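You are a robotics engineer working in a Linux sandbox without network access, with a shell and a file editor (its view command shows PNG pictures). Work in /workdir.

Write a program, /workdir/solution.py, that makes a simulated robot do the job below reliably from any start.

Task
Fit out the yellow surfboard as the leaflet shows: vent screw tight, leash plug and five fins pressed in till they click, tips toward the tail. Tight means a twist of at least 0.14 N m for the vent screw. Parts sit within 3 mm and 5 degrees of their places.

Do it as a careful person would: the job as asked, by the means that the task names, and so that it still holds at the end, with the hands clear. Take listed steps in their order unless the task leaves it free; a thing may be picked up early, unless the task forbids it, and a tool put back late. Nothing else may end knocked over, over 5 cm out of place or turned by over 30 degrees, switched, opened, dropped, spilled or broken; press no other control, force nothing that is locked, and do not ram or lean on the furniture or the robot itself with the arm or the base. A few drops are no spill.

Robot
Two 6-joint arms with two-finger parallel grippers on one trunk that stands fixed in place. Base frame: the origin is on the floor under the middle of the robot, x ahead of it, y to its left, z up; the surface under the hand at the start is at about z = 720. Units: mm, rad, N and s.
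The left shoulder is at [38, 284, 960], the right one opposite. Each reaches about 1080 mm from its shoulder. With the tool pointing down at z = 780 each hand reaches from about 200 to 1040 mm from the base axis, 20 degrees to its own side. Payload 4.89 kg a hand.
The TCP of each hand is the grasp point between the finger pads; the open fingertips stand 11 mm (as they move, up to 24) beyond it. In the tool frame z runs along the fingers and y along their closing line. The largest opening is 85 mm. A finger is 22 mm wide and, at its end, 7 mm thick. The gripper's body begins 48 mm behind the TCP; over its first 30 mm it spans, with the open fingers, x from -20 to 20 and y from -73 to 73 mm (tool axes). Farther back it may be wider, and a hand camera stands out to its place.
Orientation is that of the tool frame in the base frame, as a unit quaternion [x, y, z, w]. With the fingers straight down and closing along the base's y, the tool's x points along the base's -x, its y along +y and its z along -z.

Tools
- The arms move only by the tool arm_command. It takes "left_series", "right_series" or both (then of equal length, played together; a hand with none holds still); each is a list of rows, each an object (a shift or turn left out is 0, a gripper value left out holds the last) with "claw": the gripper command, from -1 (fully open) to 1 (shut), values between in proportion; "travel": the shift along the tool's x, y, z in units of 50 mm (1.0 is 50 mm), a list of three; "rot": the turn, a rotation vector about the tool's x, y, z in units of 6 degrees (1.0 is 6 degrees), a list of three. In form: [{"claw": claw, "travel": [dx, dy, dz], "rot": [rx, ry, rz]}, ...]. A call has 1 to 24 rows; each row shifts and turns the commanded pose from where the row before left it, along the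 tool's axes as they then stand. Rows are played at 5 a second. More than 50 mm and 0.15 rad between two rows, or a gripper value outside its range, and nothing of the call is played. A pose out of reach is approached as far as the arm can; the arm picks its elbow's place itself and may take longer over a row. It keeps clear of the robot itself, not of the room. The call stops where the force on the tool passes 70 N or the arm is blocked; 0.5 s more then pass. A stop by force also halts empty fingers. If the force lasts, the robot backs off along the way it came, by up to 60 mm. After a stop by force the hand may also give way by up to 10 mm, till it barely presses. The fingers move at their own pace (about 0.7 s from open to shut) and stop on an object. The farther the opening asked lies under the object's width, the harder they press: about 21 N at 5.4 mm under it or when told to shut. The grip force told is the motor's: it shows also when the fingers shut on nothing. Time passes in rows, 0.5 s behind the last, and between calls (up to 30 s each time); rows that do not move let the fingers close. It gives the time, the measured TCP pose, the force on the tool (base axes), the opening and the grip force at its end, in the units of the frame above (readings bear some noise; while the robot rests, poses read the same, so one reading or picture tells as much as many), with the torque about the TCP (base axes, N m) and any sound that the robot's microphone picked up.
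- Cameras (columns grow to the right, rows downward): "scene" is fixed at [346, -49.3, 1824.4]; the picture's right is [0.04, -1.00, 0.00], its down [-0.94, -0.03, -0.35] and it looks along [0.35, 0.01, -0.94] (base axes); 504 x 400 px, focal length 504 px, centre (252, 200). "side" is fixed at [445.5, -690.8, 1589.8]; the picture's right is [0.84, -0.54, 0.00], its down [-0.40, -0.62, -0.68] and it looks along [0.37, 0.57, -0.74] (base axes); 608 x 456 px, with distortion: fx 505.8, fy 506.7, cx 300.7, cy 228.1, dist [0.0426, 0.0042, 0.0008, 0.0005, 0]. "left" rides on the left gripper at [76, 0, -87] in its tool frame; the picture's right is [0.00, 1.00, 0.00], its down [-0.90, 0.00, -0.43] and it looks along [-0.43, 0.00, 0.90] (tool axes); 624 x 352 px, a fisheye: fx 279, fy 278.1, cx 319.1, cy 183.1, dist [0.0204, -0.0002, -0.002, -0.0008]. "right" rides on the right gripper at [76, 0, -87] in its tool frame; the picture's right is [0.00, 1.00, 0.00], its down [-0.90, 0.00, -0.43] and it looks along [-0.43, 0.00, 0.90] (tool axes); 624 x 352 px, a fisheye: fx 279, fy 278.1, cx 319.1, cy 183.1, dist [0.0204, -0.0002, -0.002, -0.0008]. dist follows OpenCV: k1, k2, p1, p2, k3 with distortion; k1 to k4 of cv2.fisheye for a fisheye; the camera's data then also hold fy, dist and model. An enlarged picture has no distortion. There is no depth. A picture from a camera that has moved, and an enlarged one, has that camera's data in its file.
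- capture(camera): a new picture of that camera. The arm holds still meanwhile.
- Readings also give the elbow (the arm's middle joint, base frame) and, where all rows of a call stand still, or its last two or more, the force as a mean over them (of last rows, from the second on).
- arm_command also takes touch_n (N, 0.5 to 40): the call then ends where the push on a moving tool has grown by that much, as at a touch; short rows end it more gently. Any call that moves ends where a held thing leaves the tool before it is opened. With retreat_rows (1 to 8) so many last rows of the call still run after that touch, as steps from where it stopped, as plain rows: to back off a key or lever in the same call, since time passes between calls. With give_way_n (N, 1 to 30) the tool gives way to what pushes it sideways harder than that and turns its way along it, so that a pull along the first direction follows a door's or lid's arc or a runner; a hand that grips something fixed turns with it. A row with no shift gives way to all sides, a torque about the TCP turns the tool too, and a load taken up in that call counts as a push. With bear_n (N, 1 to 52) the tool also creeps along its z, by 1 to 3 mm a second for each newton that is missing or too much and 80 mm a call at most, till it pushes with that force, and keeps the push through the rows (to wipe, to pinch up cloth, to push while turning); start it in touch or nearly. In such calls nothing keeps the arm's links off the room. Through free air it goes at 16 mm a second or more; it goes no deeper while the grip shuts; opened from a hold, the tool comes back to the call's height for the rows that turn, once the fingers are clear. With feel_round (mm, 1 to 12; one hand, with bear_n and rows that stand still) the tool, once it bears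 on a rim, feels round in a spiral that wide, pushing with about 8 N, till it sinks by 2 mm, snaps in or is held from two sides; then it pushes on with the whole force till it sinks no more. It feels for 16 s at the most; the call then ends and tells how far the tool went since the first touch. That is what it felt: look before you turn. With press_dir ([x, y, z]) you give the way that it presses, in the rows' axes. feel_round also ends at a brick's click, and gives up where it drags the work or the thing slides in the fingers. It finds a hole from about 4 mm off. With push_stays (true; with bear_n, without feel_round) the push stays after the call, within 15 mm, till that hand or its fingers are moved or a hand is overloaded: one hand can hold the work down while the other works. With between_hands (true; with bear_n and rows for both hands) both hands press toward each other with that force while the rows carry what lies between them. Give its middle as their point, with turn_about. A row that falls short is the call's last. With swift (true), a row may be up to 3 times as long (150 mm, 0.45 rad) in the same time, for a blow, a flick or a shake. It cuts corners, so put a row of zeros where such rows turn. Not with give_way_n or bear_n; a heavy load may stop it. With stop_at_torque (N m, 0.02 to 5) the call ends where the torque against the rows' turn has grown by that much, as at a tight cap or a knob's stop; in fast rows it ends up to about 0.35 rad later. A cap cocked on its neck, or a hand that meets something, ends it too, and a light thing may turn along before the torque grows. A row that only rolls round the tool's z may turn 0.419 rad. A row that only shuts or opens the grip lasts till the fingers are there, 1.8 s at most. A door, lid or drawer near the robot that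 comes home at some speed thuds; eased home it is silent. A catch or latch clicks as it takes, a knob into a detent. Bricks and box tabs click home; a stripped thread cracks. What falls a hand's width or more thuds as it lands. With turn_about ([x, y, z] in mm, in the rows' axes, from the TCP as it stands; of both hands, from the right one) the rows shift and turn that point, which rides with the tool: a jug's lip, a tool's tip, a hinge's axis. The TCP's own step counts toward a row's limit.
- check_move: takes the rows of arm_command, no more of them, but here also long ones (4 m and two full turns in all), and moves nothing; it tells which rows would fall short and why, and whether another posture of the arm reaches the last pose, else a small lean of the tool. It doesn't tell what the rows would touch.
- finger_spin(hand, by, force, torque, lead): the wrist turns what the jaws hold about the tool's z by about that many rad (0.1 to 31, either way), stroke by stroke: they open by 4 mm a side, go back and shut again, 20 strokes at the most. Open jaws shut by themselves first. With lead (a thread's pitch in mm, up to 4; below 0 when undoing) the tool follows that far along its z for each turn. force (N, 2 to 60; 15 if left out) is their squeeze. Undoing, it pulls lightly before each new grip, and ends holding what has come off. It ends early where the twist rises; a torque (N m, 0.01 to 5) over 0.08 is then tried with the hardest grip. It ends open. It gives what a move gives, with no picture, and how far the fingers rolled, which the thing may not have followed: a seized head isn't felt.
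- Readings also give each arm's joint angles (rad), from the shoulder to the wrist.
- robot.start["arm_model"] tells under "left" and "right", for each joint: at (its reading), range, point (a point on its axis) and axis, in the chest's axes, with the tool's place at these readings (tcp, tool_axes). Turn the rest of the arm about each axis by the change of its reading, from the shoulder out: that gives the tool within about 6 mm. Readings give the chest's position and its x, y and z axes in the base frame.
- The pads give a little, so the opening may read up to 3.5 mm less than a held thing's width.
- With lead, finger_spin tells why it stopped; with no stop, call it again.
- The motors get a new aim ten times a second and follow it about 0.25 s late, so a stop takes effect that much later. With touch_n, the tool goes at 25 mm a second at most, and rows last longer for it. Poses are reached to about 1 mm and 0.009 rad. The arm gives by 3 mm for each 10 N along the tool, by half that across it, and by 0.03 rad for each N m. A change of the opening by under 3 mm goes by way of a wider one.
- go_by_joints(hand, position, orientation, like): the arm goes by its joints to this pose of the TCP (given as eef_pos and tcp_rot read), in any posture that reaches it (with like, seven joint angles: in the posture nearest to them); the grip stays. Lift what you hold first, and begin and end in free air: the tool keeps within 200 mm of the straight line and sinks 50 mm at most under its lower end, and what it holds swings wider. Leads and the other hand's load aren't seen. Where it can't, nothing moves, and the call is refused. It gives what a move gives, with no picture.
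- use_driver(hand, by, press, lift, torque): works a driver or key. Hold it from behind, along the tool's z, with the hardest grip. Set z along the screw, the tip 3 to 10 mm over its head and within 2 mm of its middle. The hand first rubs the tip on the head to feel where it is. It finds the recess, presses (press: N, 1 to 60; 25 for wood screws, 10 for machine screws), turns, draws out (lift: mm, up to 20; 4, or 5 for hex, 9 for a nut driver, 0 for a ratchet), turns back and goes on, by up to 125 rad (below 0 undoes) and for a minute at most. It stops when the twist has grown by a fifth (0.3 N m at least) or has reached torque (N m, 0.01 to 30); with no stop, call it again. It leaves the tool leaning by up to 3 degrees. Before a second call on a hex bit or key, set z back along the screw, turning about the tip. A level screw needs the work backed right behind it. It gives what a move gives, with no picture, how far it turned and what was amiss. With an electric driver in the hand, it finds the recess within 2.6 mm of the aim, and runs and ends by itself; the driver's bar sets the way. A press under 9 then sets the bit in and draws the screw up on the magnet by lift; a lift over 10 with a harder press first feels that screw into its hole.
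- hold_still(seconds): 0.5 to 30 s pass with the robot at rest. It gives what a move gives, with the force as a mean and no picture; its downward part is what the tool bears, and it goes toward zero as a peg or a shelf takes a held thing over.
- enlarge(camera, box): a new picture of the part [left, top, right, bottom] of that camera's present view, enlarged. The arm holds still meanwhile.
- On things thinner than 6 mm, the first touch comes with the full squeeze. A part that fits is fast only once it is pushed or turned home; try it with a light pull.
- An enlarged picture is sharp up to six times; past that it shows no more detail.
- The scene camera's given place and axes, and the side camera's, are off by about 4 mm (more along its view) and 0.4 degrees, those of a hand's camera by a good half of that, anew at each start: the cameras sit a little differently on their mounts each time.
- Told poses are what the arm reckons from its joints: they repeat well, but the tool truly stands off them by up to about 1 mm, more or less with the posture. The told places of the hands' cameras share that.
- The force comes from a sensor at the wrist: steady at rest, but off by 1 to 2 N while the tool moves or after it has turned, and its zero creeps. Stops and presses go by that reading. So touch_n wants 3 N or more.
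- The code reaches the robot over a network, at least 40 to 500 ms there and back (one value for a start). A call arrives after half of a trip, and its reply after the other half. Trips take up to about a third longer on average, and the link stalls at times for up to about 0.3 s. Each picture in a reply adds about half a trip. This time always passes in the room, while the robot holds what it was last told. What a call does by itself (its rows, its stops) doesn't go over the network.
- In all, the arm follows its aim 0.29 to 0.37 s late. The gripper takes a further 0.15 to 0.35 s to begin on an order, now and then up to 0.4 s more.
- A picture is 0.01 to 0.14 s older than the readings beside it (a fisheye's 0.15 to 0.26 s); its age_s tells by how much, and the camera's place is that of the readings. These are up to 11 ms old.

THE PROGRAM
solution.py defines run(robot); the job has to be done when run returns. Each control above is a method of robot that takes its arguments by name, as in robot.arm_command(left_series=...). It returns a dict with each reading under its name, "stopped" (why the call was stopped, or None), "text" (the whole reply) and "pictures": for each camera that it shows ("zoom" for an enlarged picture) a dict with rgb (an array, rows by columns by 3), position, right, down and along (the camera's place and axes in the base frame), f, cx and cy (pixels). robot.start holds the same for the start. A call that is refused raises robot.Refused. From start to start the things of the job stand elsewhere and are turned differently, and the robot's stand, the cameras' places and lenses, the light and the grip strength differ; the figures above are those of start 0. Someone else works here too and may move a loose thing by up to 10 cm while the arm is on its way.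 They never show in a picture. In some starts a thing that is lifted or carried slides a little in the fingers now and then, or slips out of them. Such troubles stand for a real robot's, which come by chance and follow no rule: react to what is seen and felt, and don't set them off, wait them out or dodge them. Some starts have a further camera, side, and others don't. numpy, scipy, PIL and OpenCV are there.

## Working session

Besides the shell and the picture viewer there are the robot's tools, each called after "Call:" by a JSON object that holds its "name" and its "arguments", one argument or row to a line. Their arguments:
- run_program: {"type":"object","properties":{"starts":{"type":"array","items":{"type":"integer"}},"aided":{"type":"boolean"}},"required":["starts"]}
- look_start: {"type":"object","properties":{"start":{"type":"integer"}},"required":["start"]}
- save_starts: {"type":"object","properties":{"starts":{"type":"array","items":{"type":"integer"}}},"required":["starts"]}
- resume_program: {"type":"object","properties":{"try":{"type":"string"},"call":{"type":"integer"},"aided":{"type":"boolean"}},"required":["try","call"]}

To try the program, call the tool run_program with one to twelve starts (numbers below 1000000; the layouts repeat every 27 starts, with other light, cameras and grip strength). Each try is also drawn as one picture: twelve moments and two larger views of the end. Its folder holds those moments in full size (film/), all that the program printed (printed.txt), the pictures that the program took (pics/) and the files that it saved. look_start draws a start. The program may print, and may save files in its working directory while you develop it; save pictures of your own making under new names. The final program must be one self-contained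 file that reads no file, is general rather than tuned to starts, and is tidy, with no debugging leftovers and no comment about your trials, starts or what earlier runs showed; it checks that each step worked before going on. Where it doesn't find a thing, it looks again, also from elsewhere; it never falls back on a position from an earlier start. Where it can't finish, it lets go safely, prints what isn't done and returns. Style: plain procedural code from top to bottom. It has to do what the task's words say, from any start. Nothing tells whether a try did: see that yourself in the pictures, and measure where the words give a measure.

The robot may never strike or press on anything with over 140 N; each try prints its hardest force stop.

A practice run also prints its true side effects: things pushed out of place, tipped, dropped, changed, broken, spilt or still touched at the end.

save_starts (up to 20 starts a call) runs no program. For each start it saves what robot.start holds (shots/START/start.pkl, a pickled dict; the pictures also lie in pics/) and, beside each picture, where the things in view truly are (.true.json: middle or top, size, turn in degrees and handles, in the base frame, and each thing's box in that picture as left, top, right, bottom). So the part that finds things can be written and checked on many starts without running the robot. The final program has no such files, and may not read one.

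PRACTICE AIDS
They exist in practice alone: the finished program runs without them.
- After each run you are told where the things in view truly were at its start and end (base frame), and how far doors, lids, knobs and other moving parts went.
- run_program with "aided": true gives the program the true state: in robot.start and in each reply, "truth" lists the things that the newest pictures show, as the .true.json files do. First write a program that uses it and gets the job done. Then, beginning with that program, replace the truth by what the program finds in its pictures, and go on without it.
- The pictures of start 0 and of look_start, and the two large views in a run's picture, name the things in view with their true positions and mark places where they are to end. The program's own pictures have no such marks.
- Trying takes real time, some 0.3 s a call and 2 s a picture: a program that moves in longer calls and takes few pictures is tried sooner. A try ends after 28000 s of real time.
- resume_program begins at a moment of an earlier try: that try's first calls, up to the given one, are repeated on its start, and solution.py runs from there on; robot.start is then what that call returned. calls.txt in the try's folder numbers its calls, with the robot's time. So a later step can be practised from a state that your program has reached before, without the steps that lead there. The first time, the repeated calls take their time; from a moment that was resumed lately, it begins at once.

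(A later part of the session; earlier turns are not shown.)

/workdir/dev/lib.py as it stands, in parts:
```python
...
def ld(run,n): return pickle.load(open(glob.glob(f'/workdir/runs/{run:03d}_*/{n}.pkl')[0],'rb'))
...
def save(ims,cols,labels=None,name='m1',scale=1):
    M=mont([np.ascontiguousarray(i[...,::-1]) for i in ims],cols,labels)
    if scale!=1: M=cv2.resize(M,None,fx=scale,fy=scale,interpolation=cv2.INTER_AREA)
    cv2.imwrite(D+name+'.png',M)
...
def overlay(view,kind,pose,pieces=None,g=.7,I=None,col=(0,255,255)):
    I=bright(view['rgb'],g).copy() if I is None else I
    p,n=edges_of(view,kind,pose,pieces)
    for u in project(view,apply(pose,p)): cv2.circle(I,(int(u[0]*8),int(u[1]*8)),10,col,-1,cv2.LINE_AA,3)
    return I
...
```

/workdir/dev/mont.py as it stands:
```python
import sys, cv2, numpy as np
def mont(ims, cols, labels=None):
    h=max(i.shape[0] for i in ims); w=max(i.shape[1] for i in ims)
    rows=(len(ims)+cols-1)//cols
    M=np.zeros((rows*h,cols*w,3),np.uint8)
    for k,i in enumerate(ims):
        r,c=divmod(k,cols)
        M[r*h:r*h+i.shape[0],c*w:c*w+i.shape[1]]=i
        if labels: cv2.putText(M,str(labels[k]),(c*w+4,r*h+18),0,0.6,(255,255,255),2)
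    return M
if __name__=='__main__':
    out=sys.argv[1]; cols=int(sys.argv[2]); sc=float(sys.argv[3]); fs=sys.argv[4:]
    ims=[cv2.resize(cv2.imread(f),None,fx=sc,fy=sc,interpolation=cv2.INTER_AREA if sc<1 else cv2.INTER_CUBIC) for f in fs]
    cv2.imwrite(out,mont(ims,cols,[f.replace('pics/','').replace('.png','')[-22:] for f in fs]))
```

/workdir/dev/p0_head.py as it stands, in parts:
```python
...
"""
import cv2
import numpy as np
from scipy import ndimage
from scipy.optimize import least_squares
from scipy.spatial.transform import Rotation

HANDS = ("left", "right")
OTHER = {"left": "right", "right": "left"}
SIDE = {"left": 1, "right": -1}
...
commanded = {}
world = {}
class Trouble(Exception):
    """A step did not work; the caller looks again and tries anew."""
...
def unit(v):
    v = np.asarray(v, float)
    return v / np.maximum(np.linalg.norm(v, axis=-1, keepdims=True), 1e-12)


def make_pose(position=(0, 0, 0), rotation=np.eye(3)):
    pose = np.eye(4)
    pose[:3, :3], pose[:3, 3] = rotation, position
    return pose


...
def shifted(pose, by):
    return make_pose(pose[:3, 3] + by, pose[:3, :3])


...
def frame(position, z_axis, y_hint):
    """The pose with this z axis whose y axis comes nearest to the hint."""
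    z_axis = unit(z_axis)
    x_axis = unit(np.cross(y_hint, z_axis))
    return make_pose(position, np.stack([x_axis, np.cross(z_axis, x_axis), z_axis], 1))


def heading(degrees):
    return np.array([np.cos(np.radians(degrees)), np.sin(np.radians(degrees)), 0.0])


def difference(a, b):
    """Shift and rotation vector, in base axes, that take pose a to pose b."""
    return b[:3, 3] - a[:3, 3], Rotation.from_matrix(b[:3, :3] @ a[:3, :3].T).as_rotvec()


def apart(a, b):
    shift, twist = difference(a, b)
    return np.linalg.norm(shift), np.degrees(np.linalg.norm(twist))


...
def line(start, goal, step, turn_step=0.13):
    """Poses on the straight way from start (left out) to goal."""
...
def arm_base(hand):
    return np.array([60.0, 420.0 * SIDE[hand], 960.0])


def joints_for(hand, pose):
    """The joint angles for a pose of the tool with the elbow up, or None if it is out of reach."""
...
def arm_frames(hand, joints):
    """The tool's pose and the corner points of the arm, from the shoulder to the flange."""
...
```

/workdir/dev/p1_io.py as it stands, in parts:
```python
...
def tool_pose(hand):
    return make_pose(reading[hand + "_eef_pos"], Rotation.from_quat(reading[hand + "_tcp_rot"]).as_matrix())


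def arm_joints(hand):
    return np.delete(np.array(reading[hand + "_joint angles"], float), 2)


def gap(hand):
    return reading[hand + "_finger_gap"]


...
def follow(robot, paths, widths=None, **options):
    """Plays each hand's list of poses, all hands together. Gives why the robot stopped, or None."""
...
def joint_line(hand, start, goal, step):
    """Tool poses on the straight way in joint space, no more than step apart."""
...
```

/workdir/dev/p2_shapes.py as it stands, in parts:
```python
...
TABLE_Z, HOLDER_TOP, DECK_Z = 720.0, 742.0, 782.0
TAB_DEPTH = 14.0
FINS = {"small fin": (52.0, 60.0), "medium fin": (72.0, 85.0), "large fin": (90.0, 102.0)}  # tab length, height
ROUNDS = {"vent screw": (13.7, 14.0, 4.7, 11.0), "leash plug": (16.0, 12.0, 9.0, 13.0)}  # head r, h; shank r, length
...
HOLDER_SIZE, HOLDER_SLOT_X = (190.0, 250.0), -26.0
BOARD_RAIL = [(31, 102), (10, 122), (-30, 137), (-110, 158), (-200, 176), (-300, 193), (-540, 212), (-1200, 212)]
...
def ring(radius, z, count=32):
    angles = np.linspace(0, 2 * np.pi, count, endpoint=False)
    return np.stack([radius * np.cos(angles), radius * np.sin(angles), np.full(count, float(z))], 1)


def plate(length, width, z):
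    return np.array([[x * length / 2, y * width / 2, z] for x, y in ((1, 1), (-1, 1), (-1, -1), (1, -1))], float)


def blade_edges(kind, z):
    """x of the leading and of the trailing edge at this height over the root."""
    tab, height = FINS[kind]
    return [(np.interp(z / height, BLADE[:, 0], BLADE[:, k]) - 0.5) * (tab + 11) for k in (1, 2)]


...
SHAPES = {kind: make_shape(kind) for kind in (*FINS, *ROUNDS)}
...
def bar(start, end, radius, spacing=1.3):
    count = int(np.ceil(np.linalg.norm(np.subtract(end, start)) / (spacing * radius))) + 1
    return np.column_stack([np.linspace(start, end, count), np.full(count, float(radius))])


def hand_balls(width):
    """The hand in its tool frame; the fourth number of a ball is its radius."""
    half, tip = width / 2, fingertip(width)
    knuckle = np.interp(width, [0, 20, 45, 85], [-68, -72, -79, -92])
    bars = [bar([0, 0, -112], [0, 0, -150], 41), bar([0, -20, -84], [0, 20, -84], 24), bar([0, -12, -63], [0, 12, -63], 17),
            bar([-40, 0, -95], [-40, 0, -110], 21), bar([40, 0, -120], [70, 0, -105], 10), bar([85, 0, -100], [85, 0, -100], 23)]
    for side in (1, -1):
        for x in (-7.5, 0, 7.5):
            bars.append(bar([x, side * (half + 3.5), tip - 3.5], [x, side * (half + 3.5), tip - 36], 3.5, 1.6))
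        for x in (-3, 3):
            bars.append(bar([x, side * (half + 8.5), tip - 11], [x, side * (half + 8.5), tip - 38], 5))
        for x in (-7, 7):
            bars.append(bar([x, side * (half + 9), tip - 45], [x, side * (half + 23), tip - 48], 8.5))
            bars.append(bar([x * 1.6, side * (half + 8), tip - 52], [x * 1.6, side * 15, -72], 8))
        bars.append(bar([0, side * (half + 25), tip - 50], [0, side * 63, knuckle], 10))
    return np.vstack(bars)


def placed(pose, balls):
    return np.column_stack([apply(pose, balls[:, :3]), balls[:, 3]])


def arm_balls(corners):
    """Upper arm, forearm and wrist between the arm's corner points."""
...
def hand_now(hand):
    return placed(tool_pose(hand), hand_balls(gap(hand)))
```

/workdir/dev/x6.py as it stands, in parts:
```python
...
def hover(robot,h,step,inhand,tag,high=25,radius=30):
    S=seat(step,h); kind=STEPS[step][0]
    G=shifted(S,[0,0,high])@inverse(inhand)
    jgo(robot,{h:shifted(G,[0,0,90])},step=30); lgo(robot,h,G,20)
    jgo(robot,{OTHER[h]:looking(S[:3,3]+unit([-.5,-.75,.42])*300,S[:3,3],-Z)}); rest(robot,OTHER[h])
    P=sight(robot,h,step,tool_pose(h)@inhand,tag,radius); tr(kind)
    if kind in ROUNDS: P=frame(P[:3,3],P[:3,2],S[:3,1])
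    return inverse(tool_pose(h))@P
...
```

```bash
cd /workdir
cat > dev/p4_move.py <<'E'


# ---------------------------------------------------------------- keeping clear of things

SPOKES = unit([spoke for spoke in product((-1, 0, 1), repeat=3) if any(spoke)])


def solid(*corner_sets):
    """A convex body, as planes that touch it from all sides and a ball round it."""
    corners = np.vstack(corner_sets)
    normals = np.vstack([np.unique(ConvexHull(corners).equations[:, :3].round(2), axis=0), SPOKES])
    normals, centre = unit(normals), (corners.min(0) + corners.max(0)) / 2
    return normals, (corners @ normals.T).max(0), centre, np.linalg.norm(corners - centre, axis=1).max()


def make_solids(kind):
    if kind in ROUNDS:
        return [solid(piece) for piece in SHAPES[kind]]
    return [solid(*SHAPES[kind][first:last]) for first, last in ((0, 1), (1, 4), (4, 8), (8, 12))]


def make_filling(kind):
    """Balls that stand in for a part while it is carried."""
    if kind in ROUNDS:
        radius, height, shank, length = ROUNDS[kind]
        rims = [ring(radius - 4, 4, 10), ring(radius - 4, height - 4, 10), ring(shank - 4, 4 - length, 6)]
        return np.column_stack([np.vstack(rims), np.full(26, 4.0)])
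    tab, height = FINS[kind]
    bars = [bar([4 - tab / 2, 0, 4 - TAB_DEPTH], [tab / 2 - 4, 0, 4 - TAB_DEPTH], 4, 2.5)]
    for z in np.linspace(4, height - 2, 8):
        front, rear = blade_edges(kind, z)
        bars.append(bar([min(front + 4, rear - 4), 0, z], [rear - 4, 0, z], 4, 3))
    return np.vstack(bars)


SOLIDS = {kind: make_solids(kind) for kind in SHAPES}
SOLIDS["board"] = [solid([[x, side * y, z] for x, y in BOARD_RAIL for side in (1, -1) for z in (0, TABLE_Z - DECK_Z)]),
                   solid(plate(50, 420, 0) - 379 * X, plate(50, 420, 12) - 379 * X)]
SOLIDS["holder"] = [solid(plate(*HOLDER_SIZE, 0), plate(*HOLDER_SIZE, TABLE_Z - HOLDER_TOP))]
SOLIDS["leaflet"] = [solid(sheet([-8, 305], [-220, 220]) - 8 * X, [[200, -220, 0], [200, 220, 0]])]
FILLINGS = {kind: make_filling(kind) for kind in SHAPES}


def things(but=None):
    """Name and pose of all that stands on the table, as far as it is known."""
    fixed = [(name, world[name]) for name in ("board", "holder", "leaflet") if world.get(name) is not None]
    return fixed + [(part["kind"], part["pose"]) for part in world["parts"] if part["pose"] is not None and part is not but]


def clearance(balls, among, least=60.0):
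    """The smallest distance of the balls from the table and from these things, up to a limit."""
    least = min(least, (balls[:, 2] - balls[:, 3]).min() - TABLE_Z)
    for name, pose in among:
        local = (balls[:, :3] - pose[:3, 3]) @ pose[:3, :3]
        for normals, offsets, centre, radius in SOLIDS[name]:
            near = ((local - centre) ** 2).sum(1) < (balls[:, 3] + radius + max(least, 0)) ** 2
            if near.any():
                least = min(least, ((local[near] @ normals.T - offsets).max(1) - balls[near, 3]).min())
    return least


def between(balls, others):
    return (cdist(balls[:, :3], others[:, :3]) - balls[:, 3:] - others[:, 3]).min()


def body(hand, pose, width, load=None):
    """Balls of the arm, the hand and its load (kind, pose in the hand); None where the arm cannot take the pose."""
    joints = joints_for(hand, pose)
    if joints is None:
        return None
    balls, corners = placed(pose, hand_balls(round(width))), arm_frames(hand, joints)[1]
    if between(balls, bar(corners[2], corners[3], 50)) < 30:
        return None
    return np.vstack([balls, arm_balls(corners)] + ([placed(pose @ load[1], FILLINGS[load[0]])] if load else []))


def load_of(hand):
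    part = world["holds"][hand]
    return (part["kind"], part["held"]) if part else None


def body_now(hand):
    balls = [hand_now(hand), arm_balls(arm_frames(hand, arm_joints(hand))[1])]
    if load_of(hand):
        balls.append(placed(tool_pose(hand) @ load_of(hand)[1], FILLINGS[load_of(hand)[0]]))
    return np.vstack(balls)


def room(hand, pose, width, among, load=None, other=None):
    """How much room the arm has in this pose among these things and the other arm's balls."""
    balls = body(hand, pose, width, load)
    if balls is None:
        return -np.inf
    return clearance(balls, among, 60.0 if other is None else min(60.0, between(balls, other)))


# ---------------------------------------------------------------- moving

def pointing_down(position, camera_azimuth):
    return frame(position, -Z, np.cross(-Z, heading(camera_azimuth)))


PARKED = {hand: pointing_down([480, 560 * SIDE[hand], 1050], 180) for hand in HANDS}


def exits(hand, pose):
    """The pose itself, and places to which the hand may draw back from it before it swings away."""
    inward = unit((arm_base(hand) - pose[:3, 3]) * [1, 1, 0])
    ways = (0 * Z, 35 * Z, 70 * Z, -70 * pose[:3, 2], 120 * Z, 100 * Z + 70 * inward, 200 * Z + 50 * inward,
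            240 * Z + 180 * inward)
    return [shifted(pose, way) for way in ways]


def route(hand, goal, width):
    """A clear path for the hand from where it is to the goal, or None."""
    among, load, other = things(), load_of(hand), body_now(OTHER[hand])
    step = 32 if load else 44

    def free(poses, margin):
        return all(room(hand, pose, width, among, load, other) >= margin for pose in poses)

    def ways_out(end, margin):
        here = room(hand, end, width, among, load, other)
        return [(out, joints_for(hand, out)) for out in exits(hand, end)
                if free([out], margin) and free(line(end, out, 15), min(margin, here) - 2)]

    def leg(start, end):
        return line(start, end, step) + [end] if apart(start, end)[0] > 1 else []

    def length(pair):
        (out, out_joints), (into, into_joints) = pair
        return apart(start, out)[0] + apart(into, goal)[0] + 300 * np.abs(into_joints - out_joints).max()

    start = commanded[hand]
    for margin in (18, 9) if load else (30, 15, 6):
        pairs = sorted(product(ways_out(start, margin) or [], ways_out(goal, margin)), key=length)
        for (out, out_joints), (into, into_joints) in pairs:
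            swing = joint_line(hand, out_joints, into_joints, min(step, 2 * margin))
            if free(swing[len(swing) // 2::len(swing)] + swing, margin):
                return leg(start, out) + joint_line(hand, out_joints, into_joints, step) + [into] + leg(into, goal)
    return None


def check_hold(hand):
    """Raises Trouble if the part that the hand held has left it."""
    part = world["holds"][hand]
    if part and gap(hand) < 0.4 * part["width"]:
        world["holds"][hand] = None
        raise Trouble(f"the {part['kind']} left the fingers")


def move(robot, hand, path, width=None, **options):
    """Moves one hand. Gives True if a touch that was asked for ended the move; other stops are Trouble."""
    stopped = follow(robot, {hand: path}, None if width is None else {hand: width}, **options)
    for each in HANDS:
        check_hold(each)
    if stopped and not options:
        raise Trouble(f"the {hand} hand was stopped: {stopped}")
    return bool(stopped)


def glide(robot, hand, goal, step=20.0, width=None):
    """Moves straight through free air, and brings the commanded pose in line with the measured one."""
    move(robot, hand, line(commanded[hand], goal, step) + [goal], width)
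    arrive(hand)


def arrive(hand):
    shift, twist = difference(commanded[hand], tool_pose(hand))
    far = np.linalg.norm(shift) > 8
    share = 1.0 if far else 0.6
    commanded[hand] = make_pose(commanded[hand][:3, 3] + share * shift,
                                Rotation.from_rotvec(share * twist).as_matrix() @ commanded[hand][:3, :3])
    if far:
        raise Trouble(f"the {hand} hand fell short")


def travel(robot, hand, goal, width=None):
    """Takes the hand to a pose along a clear path; the other arm makes way if it has to."""
    widest = max(gap(hand), width or 0)
    path = route(hand, goal, widest)
    if path is None and goal is not PARKED[hand] and not parked(OTHER[hand]):
        park(robot, OTHER[hand])
        path = route(hand, goal, widest)
    if path is None:
        raise Trouble(f"no clear way for the {hand} hand")
    move(robot, hand, path, width)
    arrive(hand)


def parked(hand):
    return apart(tool_pose(hand), PARKED[hand])[0] < 10


def park(robot, hand):
    if not parked(hand):
        travel(robot, hand, PARKED[hand])
E
python3 - <<'E'
import re
p='/workdir/dev/p0_head.py'; s=open(p).read()
s=s.replace("import cv2\nimport numpy as np\nfrom scipy import ndimage\nfrom scipy.optimize import least_squares\n","from functools import lru_cache\nfrom itertools import islice, product\n\nimport cv2\nimport numpy as np\nfrom scipy import ndimage\nfrom scipy.spatial import ConvexHull\nfrom scipy.spatial.distance import cdist\n")
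open(p,'w').write(s)
p='/workdir/dev/p2_shapes.py'; s=open(p).read()
s=s.replace("def hand_balls(width):","@lru_cache(maxsize=None)\ndef hand_balls(width):").replace("hand_balls(gap(hand))","hand_balls(round(gap(hand)))")
s=s.replace("def blade_edges(kind, z):",'''def sheet(ups, acrosses):
    """Points on the leaning leaflet, so far up from and so far along its lower edge."""
    return np.array([[0.454 * up, across, 0.891 * up] for up in ups for across in acrosses])


def blade_edges(kind, z):''')
open(p,'w').write(s)
E
cat > dev/t9.py <<'E'
exec(open('/workdir/dev/lib.py').read())
ims=[]
for r,n in((16,'plugleft'),(16,'plugright'),(16,'plug3left'),(17,'fin2left'),(17,'fin2right'),(18,'finbright')):
    d=ld(r,n); v=d['view']; I=overlay(v,d['kind'],d['P']); ims.append(cv2.resize(I,None,fx=480/max(I.shape[:2]),fy=480/max(I.shape[:2])))
save(ims,3)
E
python3 dev/t9.py
```

```text
(no output)
```

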